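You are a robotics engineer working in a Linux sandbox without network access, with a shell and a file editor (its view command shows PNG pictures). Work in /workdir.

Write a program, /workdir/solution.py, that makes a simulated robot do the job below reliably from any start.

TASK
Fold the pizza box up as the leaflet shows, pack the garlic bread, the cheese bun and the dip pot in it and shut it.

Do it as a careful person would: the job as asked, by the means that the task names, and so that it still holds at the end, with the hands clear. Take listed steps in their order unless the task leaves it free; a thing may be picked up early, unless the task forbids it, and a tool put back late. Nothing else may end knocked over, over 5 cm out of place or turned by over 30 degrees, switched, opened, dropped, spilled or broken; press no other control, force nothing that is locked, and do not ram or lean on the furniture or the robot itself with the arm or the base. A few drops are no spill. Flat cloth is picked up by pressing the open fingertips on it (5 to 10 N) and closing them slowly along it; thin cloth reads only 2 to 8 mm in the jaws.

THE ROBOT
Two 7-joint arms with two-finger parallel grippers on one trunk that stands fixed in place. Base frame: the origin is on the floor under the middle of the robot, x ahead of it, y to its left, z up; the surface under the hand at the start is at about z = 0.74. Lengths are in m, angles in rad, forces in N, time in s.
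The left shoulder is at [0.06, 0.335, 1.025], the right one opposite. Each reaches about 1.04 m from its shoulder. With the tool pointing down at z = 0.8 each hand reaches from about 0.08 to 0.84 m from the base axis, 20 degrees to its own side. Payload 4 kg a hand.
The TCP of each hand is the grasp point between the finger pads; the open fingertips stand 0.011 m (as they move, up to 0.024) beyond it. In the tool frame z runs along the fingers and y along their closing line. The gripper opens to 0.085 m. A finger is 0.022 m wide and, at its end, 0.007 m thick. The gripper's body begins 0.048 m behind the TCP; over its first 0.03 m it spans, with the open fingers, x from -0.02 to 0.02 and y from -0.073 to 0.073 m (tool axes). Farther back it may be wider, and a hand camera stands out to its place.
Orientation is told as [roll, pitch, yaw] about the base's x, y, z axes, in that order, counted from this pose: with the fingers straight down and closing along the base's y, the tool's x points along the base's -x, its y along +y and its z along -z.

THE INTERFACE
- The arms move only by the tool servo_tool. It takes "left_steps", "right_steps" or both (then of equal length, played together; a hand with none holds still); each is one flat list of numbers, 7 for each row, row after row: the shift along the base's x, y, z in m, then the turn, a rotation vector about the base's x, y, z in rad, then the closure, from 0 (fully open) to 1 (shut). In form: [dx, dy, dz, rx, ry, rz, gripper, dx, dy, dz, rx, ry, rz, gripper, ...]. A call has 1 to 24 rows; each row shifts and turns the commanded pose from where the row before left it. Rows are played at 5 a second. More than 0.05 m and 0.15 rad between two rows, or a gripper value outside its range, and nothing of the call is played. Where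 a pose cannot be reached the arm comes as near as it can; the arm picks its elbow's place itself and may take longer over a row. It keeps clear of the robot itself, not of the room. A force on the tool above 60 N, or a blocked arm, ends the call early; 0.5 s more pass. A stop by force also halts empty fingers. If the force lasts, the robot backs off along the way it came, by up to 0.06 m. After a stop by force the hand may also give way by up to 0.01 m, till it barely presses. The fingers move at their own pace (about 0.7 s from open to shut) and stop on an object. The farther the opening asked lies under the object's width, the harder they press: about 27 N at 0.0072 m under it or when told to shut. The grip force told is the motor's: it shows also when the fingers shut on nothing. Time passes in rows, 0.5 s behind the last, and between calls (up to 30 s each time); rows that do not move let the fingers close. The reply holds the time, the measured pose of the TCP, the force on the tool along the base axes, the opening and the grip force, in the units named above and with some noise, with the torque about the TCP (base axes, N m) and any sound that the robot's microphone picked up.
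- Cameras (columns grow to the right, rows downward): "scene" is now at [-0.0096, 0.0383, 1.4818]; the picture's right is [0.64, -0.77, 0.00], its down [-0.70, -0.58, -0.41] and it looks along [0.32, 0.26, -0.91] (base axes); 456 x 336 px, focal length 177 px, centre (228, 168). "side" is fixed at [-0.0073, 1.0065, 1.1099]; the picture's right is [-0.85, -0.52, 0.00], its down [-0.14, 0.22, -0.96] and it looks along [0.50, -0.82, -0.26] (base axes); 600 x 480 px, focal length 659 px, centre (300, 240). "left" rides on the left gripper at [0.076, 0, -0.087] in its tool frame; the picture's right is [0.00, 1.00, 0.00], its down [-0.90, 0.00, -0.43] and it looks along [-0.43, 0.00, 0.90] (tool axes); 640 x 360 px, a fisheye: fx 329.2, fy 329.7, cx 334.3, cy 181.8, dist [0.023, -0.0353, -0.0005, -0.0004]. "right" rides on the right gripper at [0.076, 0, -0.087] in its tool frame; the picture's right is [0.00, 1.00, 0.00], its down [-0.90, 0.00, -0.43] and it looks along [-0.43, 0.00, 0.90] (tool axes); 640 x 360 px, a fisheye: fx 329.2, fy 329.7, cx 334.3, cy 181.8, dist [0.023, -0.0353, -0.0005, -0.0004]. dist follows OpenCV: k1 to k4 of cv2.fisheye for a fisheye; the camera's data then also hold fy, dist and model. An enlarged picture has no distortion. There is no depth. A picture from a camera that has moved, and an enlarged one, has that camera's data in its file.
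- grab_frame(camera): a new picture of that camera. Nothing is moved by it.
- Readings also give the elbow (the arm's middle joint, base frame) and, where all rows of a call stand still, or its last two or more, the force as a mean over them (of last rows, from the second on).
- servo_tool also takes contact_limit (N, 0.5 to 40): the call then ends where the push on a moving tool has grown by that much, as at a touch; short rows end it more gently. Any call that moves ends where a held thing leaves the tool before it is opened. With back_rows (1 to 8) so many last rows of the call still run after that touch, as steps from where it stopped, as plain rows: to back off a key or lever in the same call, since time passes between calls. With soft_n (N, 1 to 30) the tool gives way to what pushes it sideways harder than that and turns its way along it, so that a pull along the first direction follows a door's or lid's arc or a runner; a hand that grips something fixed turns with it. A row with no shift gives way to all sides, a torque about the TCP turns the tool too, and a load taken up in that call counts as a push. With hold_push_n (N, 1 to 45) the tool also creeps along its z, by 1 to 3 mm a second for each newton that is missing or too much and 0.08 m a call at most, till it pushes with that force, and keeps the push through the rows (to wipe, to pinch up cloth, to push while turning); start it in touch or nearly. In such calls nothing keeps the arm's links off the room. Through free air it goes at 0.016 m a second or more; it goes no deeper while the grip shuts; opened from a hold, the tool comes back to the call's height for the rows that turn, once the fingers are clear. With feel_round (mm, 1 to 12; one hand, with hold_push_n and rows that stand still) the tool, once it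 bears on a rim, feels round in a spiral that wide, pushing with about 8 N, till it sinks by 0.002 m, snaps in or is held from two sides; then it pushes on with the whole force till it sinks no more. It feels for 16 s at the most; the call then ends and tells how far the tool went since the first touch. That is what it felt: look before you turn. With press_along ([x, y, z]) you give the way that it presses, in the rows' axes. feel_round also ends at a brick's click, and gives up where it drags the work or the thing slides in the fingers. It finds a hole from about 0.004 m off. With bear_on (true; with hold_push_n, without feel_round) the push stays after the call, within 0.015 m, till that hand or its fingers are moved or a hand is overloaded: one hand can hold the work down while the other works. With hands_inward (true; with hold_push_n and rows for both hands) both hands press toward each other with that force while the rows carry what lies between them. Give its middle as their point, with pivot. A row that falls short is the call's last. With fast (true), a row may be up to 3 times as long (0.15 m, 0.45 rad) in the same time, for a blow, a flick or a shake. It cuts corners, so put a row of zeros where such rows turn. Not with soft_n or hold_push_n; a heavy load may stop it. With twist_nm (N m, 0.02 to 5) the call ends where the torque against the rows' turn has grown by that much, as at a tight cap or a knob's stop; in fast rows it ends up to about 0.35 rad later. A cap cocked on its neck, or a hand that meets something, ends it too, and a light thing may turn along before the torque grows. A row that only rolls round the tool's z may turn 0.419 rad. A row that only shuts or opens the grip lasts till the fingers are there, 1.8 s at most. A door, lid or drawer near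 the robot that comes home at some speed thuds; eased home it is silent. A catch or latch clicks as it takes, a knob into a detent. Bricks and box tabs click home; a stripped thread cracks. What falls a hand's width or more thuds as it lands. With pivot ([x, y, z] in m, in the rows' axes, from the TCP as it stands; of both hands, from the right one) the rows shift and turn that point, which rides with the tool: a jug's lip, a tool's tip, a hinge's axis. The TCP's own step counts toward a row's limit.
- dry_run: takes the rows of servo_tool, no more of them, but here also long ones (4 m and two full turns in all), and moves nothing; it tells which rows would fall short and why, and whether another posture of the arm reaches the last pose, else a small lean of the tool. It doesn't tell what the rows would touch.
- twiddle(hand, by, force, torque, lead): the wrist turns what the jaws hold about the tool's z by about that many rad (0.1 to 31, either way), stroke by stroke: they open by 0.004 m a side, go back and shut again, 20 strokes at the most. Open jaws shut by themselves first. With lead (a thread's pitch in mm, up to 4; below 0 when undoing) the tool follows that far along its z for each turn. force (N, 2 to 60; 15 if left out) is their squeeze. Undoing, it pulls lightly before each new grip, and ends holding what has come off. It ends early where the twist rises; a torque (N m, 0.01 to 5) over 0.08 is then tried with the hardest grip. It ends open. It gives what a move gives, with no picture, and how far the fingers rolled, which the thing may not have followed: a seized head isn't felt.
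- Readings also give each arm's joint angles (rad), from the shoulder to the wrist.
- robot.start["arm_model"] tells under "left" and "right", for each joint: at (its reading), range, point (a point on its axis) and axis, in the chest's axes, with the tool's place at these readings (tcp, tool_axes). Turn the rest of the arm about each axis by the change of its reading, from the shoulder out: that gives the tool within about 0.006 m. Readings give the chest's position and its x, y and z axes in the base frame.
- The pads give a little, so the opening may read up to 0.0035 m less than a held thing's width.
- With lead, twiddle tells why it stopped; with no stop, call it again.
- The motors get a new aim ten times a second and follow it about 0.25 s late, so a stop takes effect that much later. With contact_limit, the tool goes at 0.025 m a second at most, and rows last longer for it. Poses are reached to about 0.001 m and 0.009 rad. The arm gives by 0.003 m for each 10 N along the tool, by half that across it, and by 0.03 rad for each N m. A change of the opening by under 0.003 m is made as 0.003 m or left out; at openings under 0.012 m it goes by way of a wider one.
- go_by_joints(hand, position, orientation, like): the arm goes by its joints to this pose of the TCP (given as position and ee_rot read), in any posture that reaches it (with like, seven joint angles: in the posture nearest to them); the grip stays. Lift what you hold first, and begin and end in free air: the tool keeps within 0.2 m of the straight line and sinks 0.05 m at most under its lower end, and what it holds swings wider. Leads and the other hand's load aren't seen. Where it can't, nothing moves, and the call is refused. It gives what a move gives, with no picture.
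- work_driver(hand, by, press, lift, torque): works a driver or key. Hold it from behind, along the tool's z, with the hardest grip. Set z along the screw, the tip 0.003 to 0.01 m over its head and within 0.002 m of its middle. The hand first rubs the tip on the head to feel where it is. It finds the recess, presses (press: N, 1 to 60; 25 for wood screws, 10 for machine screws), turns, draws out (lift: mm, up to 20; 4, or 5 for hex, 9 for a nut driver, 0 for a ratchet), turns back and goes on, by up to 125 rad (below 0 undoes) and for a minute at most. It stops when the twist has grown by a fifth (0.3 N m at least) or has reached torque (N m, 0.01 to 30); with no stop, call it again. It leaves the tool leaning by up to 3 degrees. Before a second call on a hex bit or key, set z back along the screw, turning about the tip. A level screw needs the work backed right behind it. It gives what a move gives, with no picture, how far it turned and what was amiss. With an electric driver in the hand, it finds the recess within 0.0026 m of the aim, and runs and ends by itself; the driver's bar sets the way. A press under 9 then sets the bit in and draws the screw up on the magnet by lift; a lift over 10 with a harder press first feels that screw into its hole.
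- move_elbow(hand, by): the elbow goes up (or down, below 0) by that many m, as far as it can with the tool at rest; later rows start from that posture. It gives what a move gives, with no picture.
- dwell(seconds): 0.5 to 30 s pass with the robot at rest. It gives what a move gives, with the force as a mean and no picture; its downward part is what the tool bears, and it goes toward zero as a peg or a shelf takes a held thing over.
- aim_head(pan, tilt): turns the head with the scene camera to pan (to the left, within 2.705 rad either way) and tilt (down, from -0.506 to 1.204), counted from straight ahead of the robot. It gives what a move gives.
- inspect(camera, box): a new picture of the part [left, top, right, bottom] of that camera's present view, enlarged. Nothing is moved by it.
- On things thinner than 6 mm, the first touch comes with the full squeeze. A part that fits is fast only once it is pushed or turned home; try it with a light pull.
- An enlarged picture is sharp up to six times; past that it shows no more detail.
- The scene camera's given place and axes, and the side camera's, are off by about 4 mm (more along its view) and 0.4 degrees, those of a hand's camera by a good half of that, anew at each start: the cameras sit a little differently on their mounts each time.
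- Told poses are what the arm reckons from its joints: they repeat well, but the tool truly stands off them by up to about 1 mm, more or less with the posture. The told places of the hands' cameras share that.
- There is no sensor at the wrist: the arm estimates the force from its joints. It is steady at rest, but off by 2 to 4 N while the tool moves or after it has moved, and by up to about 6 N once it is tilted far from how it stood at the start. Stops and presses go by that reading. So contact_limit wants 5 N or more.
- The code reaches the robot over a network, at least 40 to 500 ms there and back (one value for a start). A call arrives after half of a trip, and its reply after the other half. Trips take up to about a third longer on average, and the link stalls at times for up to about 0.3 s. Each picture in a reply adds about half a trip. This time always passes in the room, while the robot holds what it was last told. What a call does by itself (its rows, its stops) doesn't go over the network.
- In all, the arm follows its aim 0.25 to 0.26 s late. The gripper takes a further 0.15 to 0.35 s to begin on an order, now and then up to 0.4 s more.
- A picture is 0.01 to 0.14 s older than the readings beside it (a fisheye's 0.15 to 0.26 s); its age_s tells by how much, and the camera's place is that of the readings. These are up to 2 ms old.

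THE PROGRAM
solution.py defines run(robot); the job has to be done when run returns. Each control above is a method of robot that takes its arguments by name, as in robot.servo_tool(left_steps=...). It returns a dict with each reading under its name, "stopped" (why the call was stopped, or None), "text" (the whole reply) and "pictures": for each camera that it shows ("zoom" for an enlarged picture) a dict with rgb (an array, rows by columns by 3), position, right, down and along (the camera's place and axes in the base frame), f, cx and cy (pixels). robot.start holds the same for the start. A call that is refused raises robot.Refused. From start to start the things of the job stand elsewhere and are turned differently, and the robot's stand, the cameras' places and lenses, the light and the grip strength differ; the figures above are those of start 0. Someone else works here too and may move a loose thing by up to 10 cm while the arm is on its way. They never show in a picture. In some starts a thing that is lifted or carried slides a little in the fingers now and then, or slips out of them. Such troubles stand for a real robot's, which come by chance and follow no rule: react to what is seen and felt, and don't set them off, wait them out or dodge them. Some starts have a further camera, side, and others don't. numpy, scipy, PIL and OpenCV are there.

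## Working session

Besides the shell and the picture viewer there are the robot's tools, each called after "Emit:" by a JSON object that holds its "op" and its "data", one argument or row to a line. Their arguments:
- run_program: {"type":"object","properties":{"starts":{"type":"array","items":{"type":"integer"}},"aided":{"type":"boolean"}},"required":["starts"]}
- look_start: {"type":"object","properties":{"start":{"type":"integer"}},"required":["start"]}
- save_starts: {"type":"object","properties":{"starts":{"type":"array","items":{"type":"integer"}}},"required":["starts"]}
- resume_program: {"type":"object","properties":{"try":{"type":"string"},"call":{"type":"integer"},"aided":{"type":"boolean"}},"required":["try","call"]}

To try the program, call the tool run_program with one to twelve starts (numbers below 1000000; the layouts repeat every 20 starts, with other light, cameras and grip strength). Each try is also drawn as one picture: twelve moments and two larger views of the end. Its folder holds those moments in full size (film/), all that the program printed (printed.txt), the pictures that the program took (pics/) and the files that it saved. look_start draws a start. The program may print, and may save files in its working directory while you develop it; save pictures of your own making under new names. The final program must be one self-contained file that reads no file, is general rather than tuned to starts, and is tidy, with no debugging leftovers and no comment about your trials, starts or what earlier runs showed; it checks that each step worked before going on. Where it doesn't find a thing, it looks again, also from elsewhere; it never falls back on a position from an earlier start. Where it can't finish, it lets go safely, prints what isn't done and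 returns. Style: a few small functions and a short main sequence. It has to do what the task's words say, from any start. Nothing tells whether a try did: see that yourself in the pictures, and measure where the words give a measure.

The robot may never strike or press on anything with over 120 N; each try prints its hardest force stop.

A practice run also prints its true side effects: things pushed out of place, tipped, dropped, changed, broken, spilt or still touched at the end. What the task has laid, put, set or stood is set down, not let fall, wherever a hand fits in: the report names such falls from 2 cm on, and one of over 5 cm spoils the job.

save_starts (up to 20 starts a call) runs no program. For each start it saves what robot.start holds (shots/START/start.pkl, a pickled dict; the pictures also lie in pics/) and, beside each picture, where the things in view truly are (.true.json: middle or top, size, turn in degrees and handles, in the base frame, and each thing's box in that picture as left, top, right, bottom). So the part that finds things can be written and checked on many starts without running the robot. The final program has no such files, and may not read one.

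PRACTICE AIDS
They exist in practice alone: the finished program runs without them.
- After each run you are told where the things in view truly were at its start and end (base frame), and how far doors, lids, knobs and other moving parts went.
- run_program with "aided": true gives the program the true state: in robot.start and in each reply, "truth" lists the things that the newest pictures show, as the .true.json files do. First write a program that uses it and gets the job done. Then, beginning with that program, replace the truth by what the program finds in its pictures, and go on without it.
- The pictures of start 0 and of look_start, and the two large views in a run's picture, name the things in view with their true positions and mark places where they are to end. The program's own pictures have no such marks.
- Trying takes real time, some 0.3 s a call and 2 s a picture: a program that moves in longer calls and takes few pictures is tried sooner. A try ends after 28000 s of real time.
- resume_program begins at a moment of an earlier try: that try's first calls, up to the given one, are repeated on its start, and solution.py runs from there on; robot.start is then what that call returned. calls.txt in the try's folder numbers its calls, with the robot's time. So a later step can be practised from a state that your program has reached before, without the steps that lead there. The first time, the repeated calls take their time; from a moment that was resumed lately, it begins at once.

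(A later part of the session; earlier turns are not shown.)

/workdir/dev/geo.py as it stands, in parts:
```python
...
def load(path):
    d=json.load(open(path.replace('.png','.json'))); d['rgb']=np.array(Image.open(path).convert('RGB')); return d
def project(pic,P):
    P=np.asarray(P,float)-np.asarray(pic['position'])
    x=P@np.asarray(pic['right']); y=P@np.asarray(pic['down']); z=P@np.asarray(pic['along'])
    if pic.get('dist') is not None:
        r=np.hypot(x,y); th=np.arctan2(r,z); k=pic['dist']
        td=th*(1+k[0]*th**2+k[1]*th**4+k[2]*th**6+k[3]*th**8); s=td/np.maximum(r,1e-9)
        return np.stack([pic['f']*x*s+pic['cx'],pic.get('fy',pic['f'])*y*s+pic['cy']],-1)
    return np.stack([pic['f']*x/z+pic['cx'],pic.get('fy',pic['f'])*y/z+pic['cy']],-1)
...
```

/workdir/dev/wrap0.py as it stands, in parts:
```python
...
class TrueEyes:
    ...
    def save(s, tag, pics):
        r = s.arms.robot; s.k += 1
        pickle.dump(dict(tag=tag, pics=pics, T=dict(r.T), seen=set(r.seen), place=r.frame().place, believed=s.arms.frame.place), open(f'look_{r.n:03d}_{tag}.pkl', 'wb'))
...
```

```bash
cd /workdir && cat dev/wrap0.py
```

```text
# ================= dev: truth-driven eyes that save pictures
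import pickle, glob, json, traceback
np.set_printoptions(precision=1, suppress=True, linewidth=200)
class Spy:
    def __init__(s, robot): s._r = robot; s.start = robot.start; s.Refused = robot.Refused; s.n = 0; s.quiet = False; s.trace = None; s.every = 1; s.T = {}; s.seen = set(); s.note(robot.start)
    def note(s, r):
        s.T.update({t['name'].replace('pizza box ', ''): t for t in r.get('truth', [])}); s.seen = {t['name'].replace('pizza box ', '') for t in r.get('truth', [])}
        return r
    def __getattr__(s, name):
        def call(**kw):
            if name == 'servo_tool' and s.trace and len(list(kw.values())[0]) > 7*s.every:
                for i in range(0, len(list(kw.values())[0]), 7*s.every):
                    r = call(**{k: v[i:i+7*s.every] for k, v in kw.items()})
                    if r['stopped']: r['text'] = re.sub(r'in row (\d+)', lambda m: f'in row {int(m[1])+i//7}', r['text']); break
                return r
            s.n += 1; r = s.note(getattr(s._r, name)(**kw))
            if name == 'servo_tool' and s.trace: s.trace(r)
            if 'left_position' in r and 'left_joint angles' in r:
                with open('log.txt', 'a') as f: print(s.n, name[:5], f"{r['clock']:.1f}", *[f"| {1000*np.array(r[h+'_position'])} F{np.array(r[h+'_contact_force'])} w{1000*r[h+'_opening']:.1f}/{85*(1-kw[h+'_steps'][-1]) if h+'_steps' in kw else -1:.1f} g{r[h+'_grasp_force']} q{np.array(r[h+'_joint angles'])}" for h in ('left', 'right')], r['stopped'] or '', file=f)
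            if name == 'servo_tool':
                odd = [l for l in r['text'].split('\n') if not l.startswith(('clock', 'left_', 'right_', 'chest', 'head pan', 'left joints allow', 'right joints allow', 'stops so far'))]
                if odd and not s.quiet: print('   !', s.n, ' | '.join(odd)[:150].replace('; the commanded pose is now the measured one', ''))
            return r
        return call
    def frame(s):
        T = s.T
        L = {'left side': (-81.4, 0), 'right side': (81.4, 0), 'front wall': (0, -86.6), 'back wall': (0, 86.6)}
        if all(abs(T.get(n, {'now': 0})['now']) < 1 for n in ('back wall', 'lid')): L.update({'lid': (0, 134.6), 'lid flap': (0, 297.8), 'left lid wing': (-77, 216.5), 'right lid wing': (77, 216.5)})
        L = {n: v for n, v in L.items() if n in s.seen and T[n]['pivot'][2] < 0.7445}
        if len(L) < 2:
            b = T['pizza box']; return Frame(b['centre'][0]*1000, b['centre'][1]*1000, b['yaw'])
        a = np.array([complex(*v) for v in L.values()]); b = np.array([complex(*T[n]['pivot'][:2]) for n in L])*1000
        q = np.sum((b-b.mean())*np.conj(a-a.mean())); q /= abs(q); c = b.mean()-q*a.mean()
        return Frame(c.real, c.imag, np.degrees(np.angle(q)))
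    def angles(s, m):
        out = {}
        for n, t in s.T.items():
            if 'now' in t:
                k = n.replace('left', 'near' if m > 0 else 'far').replace('right', 'far' if m > 0 else 'near')
                out[''.join(w[0] for w in k.split())] = t['now']
        return out
EDGE = [.22, .39, .38, .23, .32, .38, .27, .34, .18, .37, .38, .33, .23, .33, .23, .28, .17, .32, .34, .28]
NAMES = {'bread': 'garlic bread', 'bun': 'cheese bun', 'dip': 'dip pot'}
class TrueEyes:
    def __init__(s, arms): s.arms = arms; s.k = 0; s.last = {}
    def save(s, tag, pics):
        r = s.arms.robot; s.k += 1
        pickle.dump(dict(tag=tag, pics=pics, T=dict(r.T), seen=set(r.seen), place=r.frame().place, believed=s.arms.frame.place), open(f'look_{r.n:03d}_{tag}.pkl', 'wb'))
    def survey(s):
        r = s.arms.robot; r.aim_head(pan=0.0, tilt=1.02); s.pic = r.grab_frame(camera='scene')['pictures']['scene']; s.save('survey', [s.pic])
        f = r.frame(); x = max(450, 1000*min(r.T[n]['centre'][0] for n in NAMES.values())+110) if f.place[0] > 470 else 410
        return Frame(x, -80*f.mirror, 0 if f.mirror > 0 else 180)
    def zoom(s, P, half):
        pic = s.pic; P = P/1000-pic['position']; z = P @ pic['along']; u = pic['f']*(P @ pic['right'])/z+pic['cx']; v = pic['f']*(P @ pic['down'])/z+pic['cy']
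        a = pic['f']*half/1000/z; b = a*336/456
        return s.arms.robot.inspect(camera='scene', box=[int(round(k)) for k in (u-a, v-b, u+a, v+b)])['pictures']['zoom']
    def food(s, n): t = s.arms.robot.T[NAMES[n]]; return np.array(t['centre'][:2])*1000, t['yaw']
    def find_foods(s):
        s.save('foods', [s.arms.robot.grab_frame(camera='scene')['pictures']['scene']]); return {n: s.food(n) for n in NAMES}
    def food_under_hand(s, n):
        side = s.arms.frame.side('front'); s.save('under_'+n, [s.arms.robot.grab_frame(camera=side)['pictures'][side]]); return s.food(n)
    def calibrate(s):
        side = s.arms.frame.side('front'); pics = []
        for yaw in (0, -90, -180):
            s.arms.move({'front': at(0, 30, 200, yaw, opening=85)}, rest=2); pics.append(s.arms.robot.grab_frame(camera=side)['pictures'][side])
        s.save('calib', pics); s.arms.retire(['front']); s.locate('calibrated')
    def locate(s, tag):
        r = s.arms.robot; r.grab_frame(camera='scene'); old = s.arms.frame; T, seen = dict(r.T), set(r.seen); f = s.arms.frame = r.frame()
        pics = [s.zoom(f.to_base([0, y, 20]), 175) for y in (-45, 200)]; r.seen = seen; s.save(tag, pics)
        A = r.angles(f.mirror); ch = {k: v for k, v in A.items() if abs(v-s.last.get(k, 0)) >= 0.8}; s.last.update(ch)
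        print(f"#{r.n} {s.arms.reading['clock']:.0f}s {tag} box{old.from_base(f.origin)[:2]} {wrap(f.place[2]-old.place[2]):.1f}d", ' '.join(f'{k}={v:.0f}' for k, v in sorted(ch.items())))
def run(robot):
    r = Spy(robot); arms = Arms(r); eyes = TrueEyes(arms); first = 0
    if RESUME:
        first, r.n, r.T, A, E = pickle.load(open(glob.glob(f'/workdir/runs/{RESUME[0]}*/state_{RESUME[1]}.pkl')[0], 'rb'))
        arms.__dict__.update(A); eyes.__dict__.update(E); arms.frame = Frame(*A['frame'])
    try:
        if 'experiment' in globals(): return experiment(arms, eyes)
        for i in range(first, min(LAST, len(STEPS))):
            pickle.dump((i, r.n, r.T, {k: v.place if k == 'frame' else v for k, v in arms.__dict__.items() if k != 'robot'}, {k: v for k, v in eyes.__dict__.items() if k != 'arms'}), open(f'state_{r.n}.pkl', 'wb'))
            print(f'== {STEPS[i].__name__} from call {r.n}'); STEPS[i](arms, eyes)
    except Trouble as e: print('TROUBLE', r.n, e, {h: arms.pose(h) for h in OTHER}, [f'{f.name}:{f.lineno}' for f in traceback.extract_tb(e.__traceback__)])

def tracer(arms, hands, keys):
    def show(r):
        f = arms.frame; out = []
        for h in hands:
            sd = f.side(h); ax = Rotation.from_euler('xyz', r[sd+'_ee_rot']).as_matrix() @ TOOL_DOWN; w = 1000*r[sd+'_opening']
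            tip = f.from_base(1000*np.array(r[sd+'_position'])+ax[:, 2]*finger_reach(w))
            out.append(f"{h[0]} {tip} l{np.degrees(-(f.axes.T@ax[:,2])[:2])} F{f.axes.T@r[sd+'_contact_force']} w{w:.1f}")
        A = arms.robot.angles(f.mirror); print('  t', arms.robot.n, *out, *[f'{k}={A.get(k,0):.1f}' for k in keys], f.from_base(arms.robot.frame().origin)[:2])
    arms.robot.trace = show
def snap(arms, name, camera='scene', P=None, half=90):
    from PIL import Image
    r = arms.robot; pic = r.grab_frame(camera=camera)['pictures'][camera]
    if P is not None:
        P = arms.frame.to_base(P)/1000-pic['position']; z = P @ pic['along']; u = pic['f']*(P @ pic['right'])/z+pic['cx']; v = pic['f']*(P @ pic['down'])/z+pic['cy']
        a = pic['f']*half/1000/z; b = a*0.75
        pic = r.inspect(camera=camera, box=[int(round(k)) for k in (u-a, v-b, u+a, v+b)])['pictures']['zoom']
    Image.fromarray(pic['rgb']).save(name+'.png')
```

Emit:
{"op": "run_program", "data": {
  "starts": [3,13],
  "aided": true
}}

```text
start 3: the program ran to its end; ended at 507 s after 475 calls; force stops 0; side effects: none; picture: runs/068_start3/film.png
truly, at the start (base frame, m): pizza box middle [0.484, -0.042, 0.741], turned -161.0 degrees; garlic bread middle [0.404, 0.215, 0.751], turned -82.0 degrees; pizza box inside top [0.485, -0.044, 0.743], turned -161.0 degrees; cheese bun middle [0.286, -0.094, 0.753], turned 84.0 degrees; dip pot middle [0.315, -0.179, 0.753], turned 63.0 degrees; pizza box right lid wing middle [0.466, -0.281, 0.741], turned to 0.0 degrees (shut 90.0, open 0.0); pizza box lid middle [0.555, -0.247, 0.741], turned to 0.0 degrees (shut 90.0, open 0.0); pizza box right back ear middle [0.421, -0.181, 0.741], turned to 0.0 degrees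 (shut 90.0, open 0.0); pizza box back wall middle [0.521, -0.147, 0.741], turned to -0.0 degrees (shut 90.0, open 0.0); pizza box lid flap middle [0.588, -0.342, 0.741], turned to 0.0 degrees (shut 90.0, open 0.0); pizza box inner wall middle [0.431, 0.114, 0.741], turned to 0.0 degrees (shut 90.0, open 0.0); pizza box wall top middle [0.439, 0.088, 0.741], turned to -0.0 degrees (shut 90.0, open 0.0); pizza box front wall middle [0.448, 0.062, 0.741], turned to -0.0 degrees (shut 90.0, open 0.0); pizza box left lid wing middle [0.646, -0.219, 0.741], turned to 0.0 degrees (shut 90.0, open 0.0); pizza box left front ear middle [0.548, 0.098, 0.741], turned to -0.0 degrees (shut 90.0, open 0.0); pizza box right front ear middle [0.348, 0.03, 0.741], turned to -0.0 degrees (shut 90.0, open 0.0)
truly, at the end (base frame, m): pizza box middle [0.484, -0.042, 0.741], turned -161.0 degrees; garlic bread middle [0.396, 0.214, 0.751], turned -81.0 degrees; pizza box inside top [0.485, -0.044, 0.743], turned -161.0 degrees; cheese bun middle [0.287, -0.102, 0.753], turned 93.0 degrees; dip pot middle [0.325, -0.19, 0.753], turned 65.0 degrees; pizza box right back ear middle [0.421, -0.181, 0.741], turned to 0.0 degrees (shut 90.0, open 0.0); pizza box right side middle [0.385, -0.077, 0.741], turned to 0.0 degrees (shut 90.0, open 0.0); pizza box right lid wing middle [0.466, -0.281, 0.741], turned to 0.0 degrees (shut 90.0, open 0.0); pizza box back wall middle [0.521, -0.147, 0.741], turned to -0.0 degrees (shut 90.0, open 0.0); pizza box right front ear middle [0.348, 0.03, 0.741], turned to -0.0 degrees (shut 90.0, open 0.0); pizza box lid middle [0.555, -0.247, 0.741], turned to 0.0 degrees (shut 90.0, open 0.0); pizza box front wall middle [0.448, 0.062, 0.741], turned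 to -0.0 degrees (shut 90.0, open 0.0); pizza box lid flap middle [0.588, -0.342, 0.741], turned to 0.0 degrees (shut 90.0, open 0.0); pizza box wall top middle [0.439, 0.088, 0.741], turned to -0.0 degrees (shut 90.0, open 0.0); pizza box left back ear middle [0.62, -0.112, 0.741], turned to 0.0 degrees (shut 90.0, open 0.0); pizza box left side middle [0.584, -0.008, 0.741], turned to 0.0 degrees (shut 90.0, open 0.0)
truly, parts that move: pizza box right lid wing turns from 90 (shut) to 0 (open) degrees: 0 at the start, 0 to 0 on the way, 0 at the end; pizza box lid turns from 90 (shut) to 0 (open) degrees: 0 at the start, 0 to 0 on the way, 0 at the end; pizza box right back ear turns from 90 (shut) to 0 (open) degrees: 0 at the start, 0 to 0 on the way, 0 at the end; pizza box back wall turns from 90 (shut) to 0 (open) degrees: -0 at the start, -0 to -0 on the way, -0 at the end; pizza box lid flap turns from 90 (shut) to 0 (open) degrees: 0 at the start, 0 to 0 on the way, 0 at the end; pizza box inner wall turns from 90 (shut) to 0 (open) degrees: 0 at the start, 0 to 0 on the way, 0 at the end; pizza box wall top turns from 90 (shut) to 0 (open) degrees: -0 at the start, -0 to -0 on the way, -0 at the end; pizza box front wall turns from 90 (shut) to 0 (open) degrees: -0 at the start, -0 to -0 on the way, -0 at the end
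bread -0.9/2.6 0.7/0.3!-2/21,1/0,1/0,1/0 0.7/0.2@0 0.7/0.1@0 -0.3/0.6 0.0/0.4@8 0.0/0.6@2 0.0/0.8 0.7/0.2@0 0.7/0.5@0 0.7/0.6@0 1.0/0.8@0 1.0/0.5@0 -0.3/0.8@5 0.0/1.0 0.0/0.3 0.7/0.7 0.7/0.3@7 0.7/0.0@0 1.0/0.5@0 -0.3/0.6 0.0/0.6@2 
bun 0.3/1.5 -0.7/1.9!1/7,-1/2,-1/2,-1/2 0.6/1.1!-6/12,1/1,1/1,1/1 0.9/1.1!-7/11,1/1,1/1,1/1 0.3/1.5 -0.4/1.4 -0.7/1.9 -0.4/1.1 -0.7/1.5 0.3/1.2!-7/9,0/1,0/1,0/1 -0.7/1.6 -0.7/1.1 -0.4/1.4 -0.7/1.9 -0.7/1.5 0.6/1.3!-7/11,1/1,1/2,1/1 0.3/1.2!-6/12,0/1,0/1,0/0 -0.7/1.1 -0.7/1.2 -0.7/1.0 -0.7/1.3 0.6/0.8!-6/16,1/1,1/1,1/1 
dip 2.8/9.9!2/14,3/9,3/10,3/10 2.5/10.6 2.8/11.1 2.8/11.2 2.8/10.8 2.8/11.1 2.8/11.2 2.5/11.0 2.8/10.8 2.5/10.6 2.5/11.8 2.5/10.1!2/13,2/10,2/10,2/10

start 13: the program ran to its end; ended at 659 s after 476 calls; force stops 0; side effects: none; picture: runs/068_start13/film.png
truly, at the start (base frame, m): pizza box middle [0.601, -0.115, 0.741], turned 164.0 degrees; garlic bread middle [0.468, 0.137, 0.751], turned -71.0 degrees; pizza box inside top [0.6, -0.117, 0.743], turned 164.0 degrees; cheese bun middle [0.426, 0.003, 0.753], turned 141.0 degrees; dip pot middle [0.4, -0.163, 0.753], turned -101.0 degrees; pizza box right front ear middle [0.529, 0.021, 0.741], turned to -0.0 degrees (shut 90.0, open 0.0); pizza box inner wall middle [0.645, 0.044, 0.741], turned to 0.0 degrees (shut 90.0, open 0.0); pizza box right back ear middle [0.469, -0.193, 0.741], turned to 0.0 degrees (shut 90.0, open 0.0); pizza box wall top middle [0.638, 0.018, 0.741], turned to -0.0 degrees (shut 90.0, open 0.0); pizza box front wall middle [0.63, -0.009, 0.741], turned to -0.0 degrees (shut 90.0, open 0.0); pizza box right lid wing middle [0.449, -0.301, 0.741], turned to 0.0 degrees (shut 90.0, open 0.0); pizza box right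 side middle [0.499, -0.087, 0.741], turned to 0.0 degrees (shut 90.0, open 0.0); pizza box back wall middle [0.571, -0.222, 0.741], turned to -0.0 degrees (shut 90.0, open 0.0); pizza box lid middle [0.542, -0.324, 0.741], turned to 0.0 degrees (shut 90.0, open 0.0); pizza box left front ear middle [0.732, -0.036, 0.741], turned to -0.0 degrees (shut 90.0, open 0.0); pizza box lid flap middle [0.515, -0.421, 0.741], turned to 0.0 degrees (shut 90.0, open 0.0)
truly, at the end (base frame, m): pizza box middle [0.601, -0.115, 0.741], turned 164.0 degrees; garlic bread middle [0.474, 0.131, 0.751], turned -70.0 degrees; pizza box inside top [0.6, -0.117, 0.743], turned 164.0 degrees; cheese bun middle [0.433, -0.001, 0.753], turned 146.0 degrees; dip pot middle [0.403, -0.169, 0.753], turned -101.0 degrees; pizza box right back ear middle [0.469, -0.193, 0.741], turned to 0.0 degrees (shut 90.0, open 0.0); pizza box right side middle [0.499, -0.087, 0.741], turned to 0.0 degrees (shut 90.0, open 0.0); pizza box right lid wing middle [0.449, -0.301, 0.741], turned to 0.0 degrees (shut 90.0, open 0.0); pizza box back wall middle [0.571, -0.222, 0.741], turned to -0.0 degrees (shut 90.0, open 0.0); pizza box lid middle [0.542, -0.324, 0.741], turned to 0.0 degrees (shut 90.0, open 0.0); pizza box right front ear middle [0.529, 0.021, 0.741], turned to -0.0 degrees (shut 90.0, open 0.0); pizza box lid flap middle [0.515, -0.421, 0.741], turned to 0.0 degrees (shut 90.0, open 0.0); pizza box front wall middle [0.63, -0.009, 0.741], turned to -0.0 degrees (shut 90.0, open 0.0); pizza box left back ear middle [0.673, -0.25, 0.741], turned to 0.0 degrees (shut 90.0, open 0.0); pizza box left lid wing middle [0.634, -0.352, 0.741], turned to 0.0 degrees (shut 90.0, open 0.0); pizza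 box wall top middle [0.638, 0.018, 0.741], turned to -0.0 degrees (shut 90.0, open 0.0)
truly, parts that move: pizza box right front ear turns from 90 (shut) to 0 (open) degrees: -0 at the start, -0 to -0 on the way, -0 at the end; pizza box inner wall turns from 90 (shut) to 0 (open) degrees: 0 at the start, 0 to 0 on the way, 0 at the end; pizza box right back ear turns from 90 (shut) to 0 (open) degrees: 0 at the start, 0 to 0 on the way, 0 at the end; pizza box wall top turns from 90 (shut) to 0 (open) degrees: -0 at the start, -0 to -0 on the way, -0 at the end; pizza box front wall turns from 90 (shut) to 0 (open) degrees: -0 at the start, -0 to -0 on the way, -0 at the end; pizza box right lid wing turns from 90 (shut) to 0 (open) degrees: 0 at the start, 0 to 0 on the way, 0 at the end; pizza box right side turns from 90 (shut) to 0 (open) degrees: 0 at the start, 0 to 0 on the way, 0 at the end; pizza box back wall turns from 90 (shut) to 0 (open) degrees: -0 at the start, -0 to -0 on the way, -0 at the end
bread 0.6/1.8 -0.6/2.3 0.6/1.7 -0.2/1.6 0.2/1.6 0.6/1.2 -0.2/2.4!0/6,-0/2,-0/2,-0/2 -1.0/3.2 0.6/1.6 -0.2/2.1 -0.2/1.9 0.2/1.7 0.6/1.5 0.2/0.9!-6/12,0/1,0/1,0/0 0.2/0.3 0.6/0.6 0.6/0.5 -0.2/0.6 0.2/0.6 -1.0/1.8 0.2/0.9 0.6/1.6 
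bun 0.6/1.4 -1.0/2.0 0.2/1.1 -0.6/1.8 -0.2/1.4 0.2/1.4 0.2/1.3 0.2/0.9!-2/22,0/1,0/1,0/1 -1.4/0.9 0.2/1.1 0.2/1.2 -1.0/1.1 0.2/1.4 0.6/1.2 0.6/1.3!-7/9,1/1,1/1,1/1 -1.0/1.1 0.2/1.1 0.6/1.6!-6/13,1/2,1/1,1/1 0.6/0.8!-7/12,1/0,1/0,1/1 0.6/1.4!-5/20,1/2,1/1,1/1 0.2/0.8!-7/9,0/0,0/1,0/0 0.6/1.1!-6/15,1/1,1/1,1/1 
dip 2.1/10.6 2.1/9.2!2/15,2/9,2/9,2/9 2.5/9.3!2/13,2/9,2/10,2/9 2.5/9.2 2.1/10.0 2.1/10.1 2.1/9.0!2/15,2/9,2/9,2/9 2.1/9.9 2.1/9.9 2.5/8.9!2/14,2/9,2/9,2/8 2.1/8.6!2/14,2/8,2/9,2/9 2.5/9.2!2/15,2/9,2/9,2/9
```

```bash
cd /workdir && cat dev/geo.py && python3 - <<'E'
import json,glob
t=json.load(open(glob.glob('shots/5/pics/*scene.true.json')[0]))
print(type(t), [x['name'] for x in (t if isinstance(t,list) else t['things'])])
E
ls runs/059_start5 | head -40
```

```text
import numpy as np, cv2, json
from PIL import Image
def load(path):
    d=json.load(open(path.replace('.png','.json'))); d['rgb']=np.array(Image.open(path).convert('RGB')); return d
def project(pic,P):
    P=np.asarray(P,float)-np.asarray(pic['position'])
    x=P@np.asarray(pic['right']); y=P@np.asarray(pic['down']); z=P@np.asarray(pic['along'])
    if pic.get('dist') is not None:
        r=np.hypot(x,y); th=np.arctan2(r,z); k=pic['dist']
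        td=th*(1+k[0]*th**2+k[1]*th**4+k[2]*th**6+k[3]*th**8); s=td/np.maximum(r,1e-9)
        return np.stack([pic['f']*x*s+pic['cx'],pic.get('fy',pic['f'])*y*s+pic['cy']],-1)
    return np.stack([pic['f']*x/z+pic['cx'],pic.get('fy',pic['f'])*y/z+pic['cy']],-1)
def ortho(pic,c,yaw,ext,res,z=0.743):
    # image x = box y (long axis), image y = box x
    xs=np.arange(ext[0],ext[1],res); ys=np.arange(ext[2],ext[3],res)
    Y,X=np.meshgrid(ys,xs)
    ca,sa=np.cos(yaw),np.sin(yaw)
    P=np.stack([c[0]+ca*X-sa*Y,c[1]+sa*X+ca*Y,np.full_like(X,z)],-1)
    uv=project(pic,P).astype(np.float32)-0.5
    return cv2.remap(pic['rgb'],uv[...,0],uv[...,1],cv2.INTER_CUBIC)
<class 'dict'> ['pizza box', 'garlic bread', 'pizza box inside', 'cheese bun', 'dip pot', 'pizza box right lid wing', 'pizza box lid flap', 'pizza box lid', 'pizza box right back ear', 'pizza box right front ear', 'pizza box left lid wing', 'pizza box back wall', 'pizza box right side', 'pizza box inner wall', 'pizza box wall top', 'pizza box front wall']
calls.txt
film
film.png
look_004_survey.pkl
look_005_foods.pkl
look_007_under_bun.pkl
look_020_foods.pkl
pics
printed.txt
solution.py
state_0.pkl
```

View /workdir/dev/scenes.png

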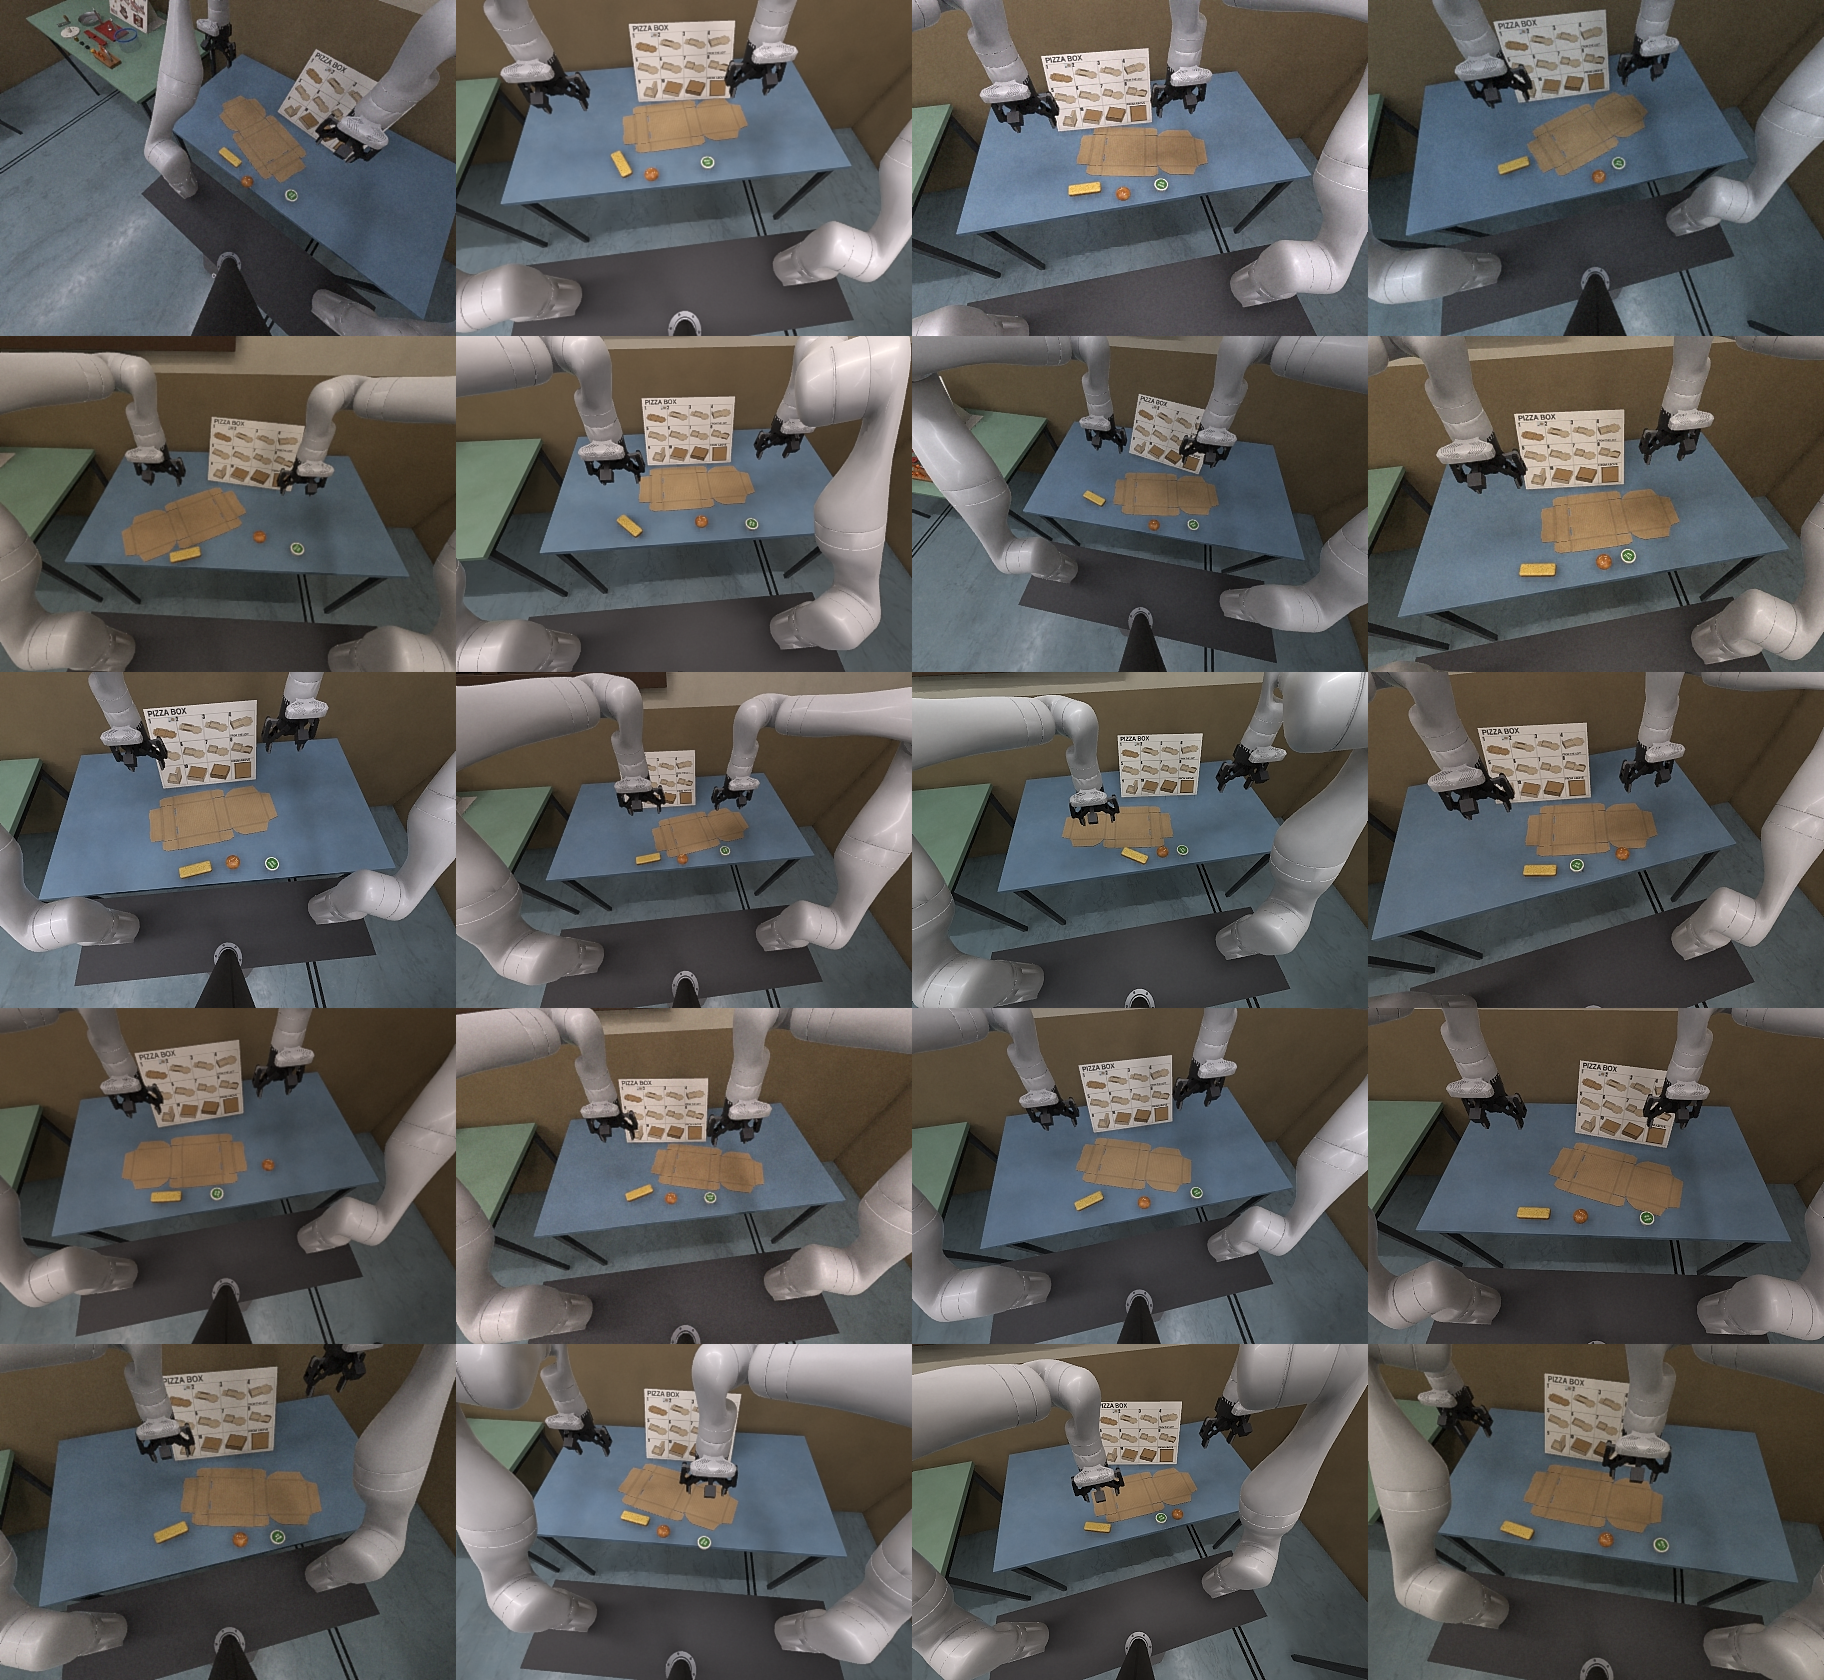

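```bash
cd /workdir && python3 - <<'E'
import json,glob,numpy as np
EDGE = [.22, .39, .38, .23, .32, .38, .27, .34, .18, .37, .38, .33, .23, .33, .23, .28, .17, .32, .34, .28]
for s in range(20):
    t=json.load(open(glob.glob(f'shots/{s}/pics/*scene.true.json')[0]))
    b=t['pizza box']; print(s, EDGE[s], 'box',np.round(b['centre'][:2],2), round(b['yaw']), *[(n[:3],np.round(t[n]['centre'][:2],2).tolist()) for n in ('garlic bread','cheese bun','dip pot') if n in t])
E
cat dev/mock.py | head -60
```

```text
"""kinematic stand-in: catches python errors and row limits"""
import sys, os, pickle, json, glob, runpy, numpy as np
from scipy.spatial.transform import Rotation as R
S = int(sys.argv[1]) if len(sys.argv) > 1 else 8
class Robot:
    class Refused(Exception): pass
    def __init__(s):
        s.start = pickle.load(open(f'/workdir/shots/{S}/start.pkl', 'rb')); T = {}
        for f in glob.glob(f'/workdir/shots/{S}/pics/*.true.json'):
            for t in json.load(open(f))['things']: T[t['name']] = t
        s.start['truth'] = list(T.values()); s.r = dict(s.start); s.rows = 0
    def servo_tool(s, **kw):
        r = s.r = dict(s.r); r['text'] = 'clock'; r['stopped'] = None
        for h in ('left', 'right'):
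            if h+'_steps' not in kw: continue
            rows = np.reshape(kw[h+'_steps'], (-1, 7)); assert 1 <= len(rows) <= 24
            for w in rows:
                assert np.linalg.norm(w[:3]) <= 0.05 and np.linalg.norm(w[3:6]) <= 0.15, (h, w)
                r[h+'_position'] = np.array(r[h+'_position'])+w[:3]
                r[h+'_ee_rot'] = (R.from_rotvec(w[3:6])*R.from_euler('xyz', r[h+'_ee_rot'])).as_euler('xyz')
                q = list(r[h+'_joint angles']); q[6] += w[5]*(1 if h == 'right' else -1)*SIGN[h]; r[h+'_joint angles'] = q
                r[h+'_opening'] = 0.085*(1-w[6]); r[h+'_grasp_force'] = 3
        r['clock'] += len(rows)*0.2+0.7
        return r
    def dwell(s, seconds): s.r['clock'] += seconds; return s.r
    def aim_head(s, **k): return s.r
    def grab_frame(s, camera): return s.start
    def inspect(s, **k): return {**s.start, 'pictures': {'zoom': s.start['pictures']['scene']}}
SIGN = {'left': 1, 'right': 1}
os.makedirs('/tmp/mock', exist_ok=True); os.chdir('/tmp/mock')
runpy.run_path('/workdir/solution.py')['run'](Robot())Traceback (most recent call last):
  File "<stdin>", line 5, in <module>
KeyError: 'pizza box'
```

```bash
cd /workdir && python3 - <<'E'
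import json,glob,numpy as np
EDGE = [.22, .39, .38, .23, .32, .38, .27, .34, .18, .37, .38, .33, .23, .33, .23, .28, .17, .32, .34, .28]
for s in range(20):
    t={}
    for f in glob.glob(f'shots/{s}/pics/*.true.json'):
        for x in json.load(open(f))['things']: t[x['name']]=x
    b=t['pizza box']; print(s, EDGE[s], 'box',*np.round(b['centre'][:2],2), round(b['yaw']), *[f"{n[:3]} {t[n]['centre'][0]:.2f},{t[n]['centre'][1]:.2f}" for n in ('garlic bread','cheese bun','dip pot') if n in t])
E
```

```text
0 0.22 box 0.46 0.18 -19 gar 0.29,0.28 che 0.24,0.14 dip 0.31,-0.04
1 0.39 box 0.67 -0.01 -178 gar 0.49,0.18 che 0.43,0.07 dip 0.45,-0.15
2 0.38 box 0.63 -0.05 168 gar 0.47,0.12 che 0.43,-0.02 dip 0.43,-0.16
3 0.23 box 0.48 -0.04 -161 gar 0.40,0.21 che 0.29,-0.09 dip 0.32,-0.18
4 0.32 box 0.57 0.15 28 gar 0.37,0.18 che 0.47,-0.10 dip 0.41,-0.25
5 0.38 box 0.66 -0.05 -180 gar 0.47,0.17 che 0.46,-0.12 dip 0.43,-0.32
6 0.27 box 0.5 0.04 -172 gar 0.41,0.32 che 0.32,0.01 dip 0.35,-0.17
7 0.34 box 0.53 -0.07 178 gar 0.35,0.13 che 0.34,-0.09 dip 0.34,-0.17
8 0.18 box 0.46 0.09 -174 gar 0.24,0.09 che 0.25,-0.04 dip 0.23,-0.18
9 0.37 box 0.59 -0.08 -170 gar 0.44,0.13 che 0.42,-0.04 dip 0.44,-0.25
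10 0.38 box 0.63 -0.08 -8 gar 0.45,-0.06 che 0.45,-0.19 dip 0.44,-0.27
11 0.33 box 0.58 -0.09 168 gar 0.42,0.07 che 0.40,-0.24 dip 0.40,-0.07
12 0.23 box 0.46 0.02 -4 gar 0.31,0.18 che 0.38,-0.26 dip 0.28,-0.02
13 0.33 box 0.6 -0.12 164 gar 0.47,0.14 che 0.43,0.00 dip 0.40,-0.16
14 0.23 box 0.51 -0.02 160 gar 0.34,0.13 che 0.29,-0.09 dip 0.28,-0.31
15 0.28 box 0.55 0.01 163 gar 0.35,0.24 che 0.35,0.07 dip 0.34,-0.16
16 0.17 box 0.42 -0.13 165 gar 0.32,0.12 che 0.24,-0.11 dip 0.21,-0.24
17 0.32 box 0.59 0.14 164 gar 0.42,0.23 che 0.38,0.11 dip 0.33,-0.06
18 0.34 box 0.55 -0.12 -179 gar 0.41,0.06 che 0.38,-0.30 dip 0.38,-0.22
19 0.28 box 0.52 0.17 177 gar 0.32,0.34 che 0.33,0.03 dip 0.33,-0.16
```

```bash
cd /workdir && python3 - <<'E'
import pickle,glob,numpy as np
from PIL import Image
ims=[]
for f in ['runs/059_start5/look_004_survey.pkl','runs/059_start0/look_004_survey.pkl','runs/059_start13/look_004_survey.pkl','runs/059_start17/look_004_survey.pkl']:
    g=glob.glob(f.replace('004','*'))[0]; ims.append(pickle.load(open(g,'rb'))['pics'][0]['rgb'])
g=sorted(glob.glob('runs/059_start17/look_*foods.pkl')); ims.append(pickle.load(open(g[2],'rb'))['pics'][0]['rgb'])
g=sorted(glob.glob('runs/055_start0/look_*foods.pkl')); ims.append(pickle.load(open(g[-1],'rb'))['pics'][0]['rgb'])
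Image.fromarray(np.vstack([np.hstack(ims[:3]),np.hstack(ims[3:])])).save('dev/t.png')
E
```

```text
(no output)
```

View /workdir/dev/t.png

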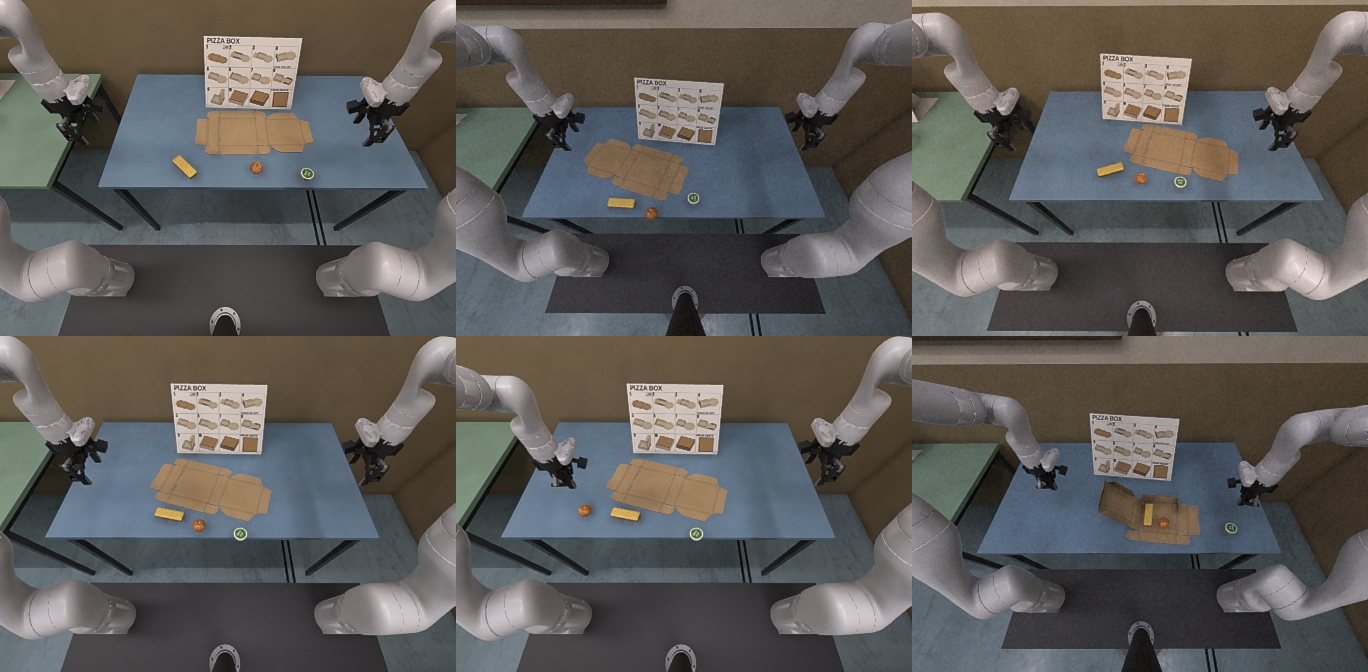

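```bash
cd /workdir && cat > dev/col.py <<'E'
import json,glob,numpy as np,sys,pickle,cv2
sys.path.insert(0,'dev'); from geo import *
def truth(s):
    t={}
    for f in glob.glob(f'shots/{s}/pics/*.true.json'):
        for x in json.load(open(f))['things']: t[x['name']]=x
    return t
rows={}
for s in range(20):
    t=truth(s); pic=pickle.load(open(f'shots/{s}/start.pkl','rb'))['pictures']['scene']
    L=np.log(pic['rgb'].astype(float)+4); F=np.stack([L[...,0]-L[...,1],L[...,1]-L[...,2],L.mean(-1)],-1)
    def at(P):
        uv=project(pic,P).astype(int); return np.median(F[uv[:,1].clip(0,335),uv[:,0].clip(0,455)],0)
    g=np.random.default_rng(0)
    tab=at(np.c_[g.uniform(.4,.65,900),g.uniform(-.5,.5,900),np.full(900,.74)])
    def disc(c,z,r0,r1):
        a=g.uniform(0,6.3,200); r=g.uniform(r0,r1,200); return np.c_[c[0]+r*np.cos(a),c[1]+r*np.sin(a),np.full(200,z)]
    rows.setdefault('table',[]).append(tab)
    for k,P in dict(card=disc(t['pizza box']['centre'],.743,0,.06),bread=disc(t['garlic bread']['centre'],.762,0,.012),bun=disc(t['cheese bun']['centre'],.762,0,.016),
                    dip=disc(t['dip pot']['centre'],.767,0,.014),rim=disc(t['dip pot']['centre'],.767,.021,.024)).items(): rows.setdefault(k,[]).append(at(P)-tab)
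np.set_printoptions(precision=2,suppress=True)
for k,v in rows.items(): print(k,np.min(v,0),np.median(v,0),np.max(v,0))
E
python3 dev/col.py; python3 - <<'E'
import pickle,glob,numpy as np
from PIL import Image
fs=sorted(glob.glob('/workdir/runs/059_start17/look_*under*.pkl'))[:3]+sorted(glob.glob('/workdir/runs/055_start0/look_*under*.pkl'))[-3:]
ims=[pickle.load(open(g,'rb'))['pics'][0]['rgb'] for g in fs]
Image.fromarray(np.vstack([np.hstack(ims[:3]),np.hstack(ims[3:])])).resize((1440,540)).save('/workdir/dev/t.png')
E
```

```text
table [-0.2  -0.16  4.51] [-0.14 -0.12  4.67] [-0.09 -0.05  4.89]
card [0.31 0.4  0.01] [0.36 0.42 0.08] [0.37 0.43 0.14]
bread [0.28 0.52 0.06] [0.34 0.77 0.24] [0.37 0.83 0.35]
bun [ 0.47  0.49 -0.32] [ 0.58  0.69 -0.12] [0.63 0.74 0.05]
dip [-0.15  0.36 -0.26] [-0.08  0.47 -0.08] [-0.01  0.6   0.16]
rim [-0.    0.08 -0.27] [ 0.06  0.16 -0.07] [0.12 0.2  0.56]
```

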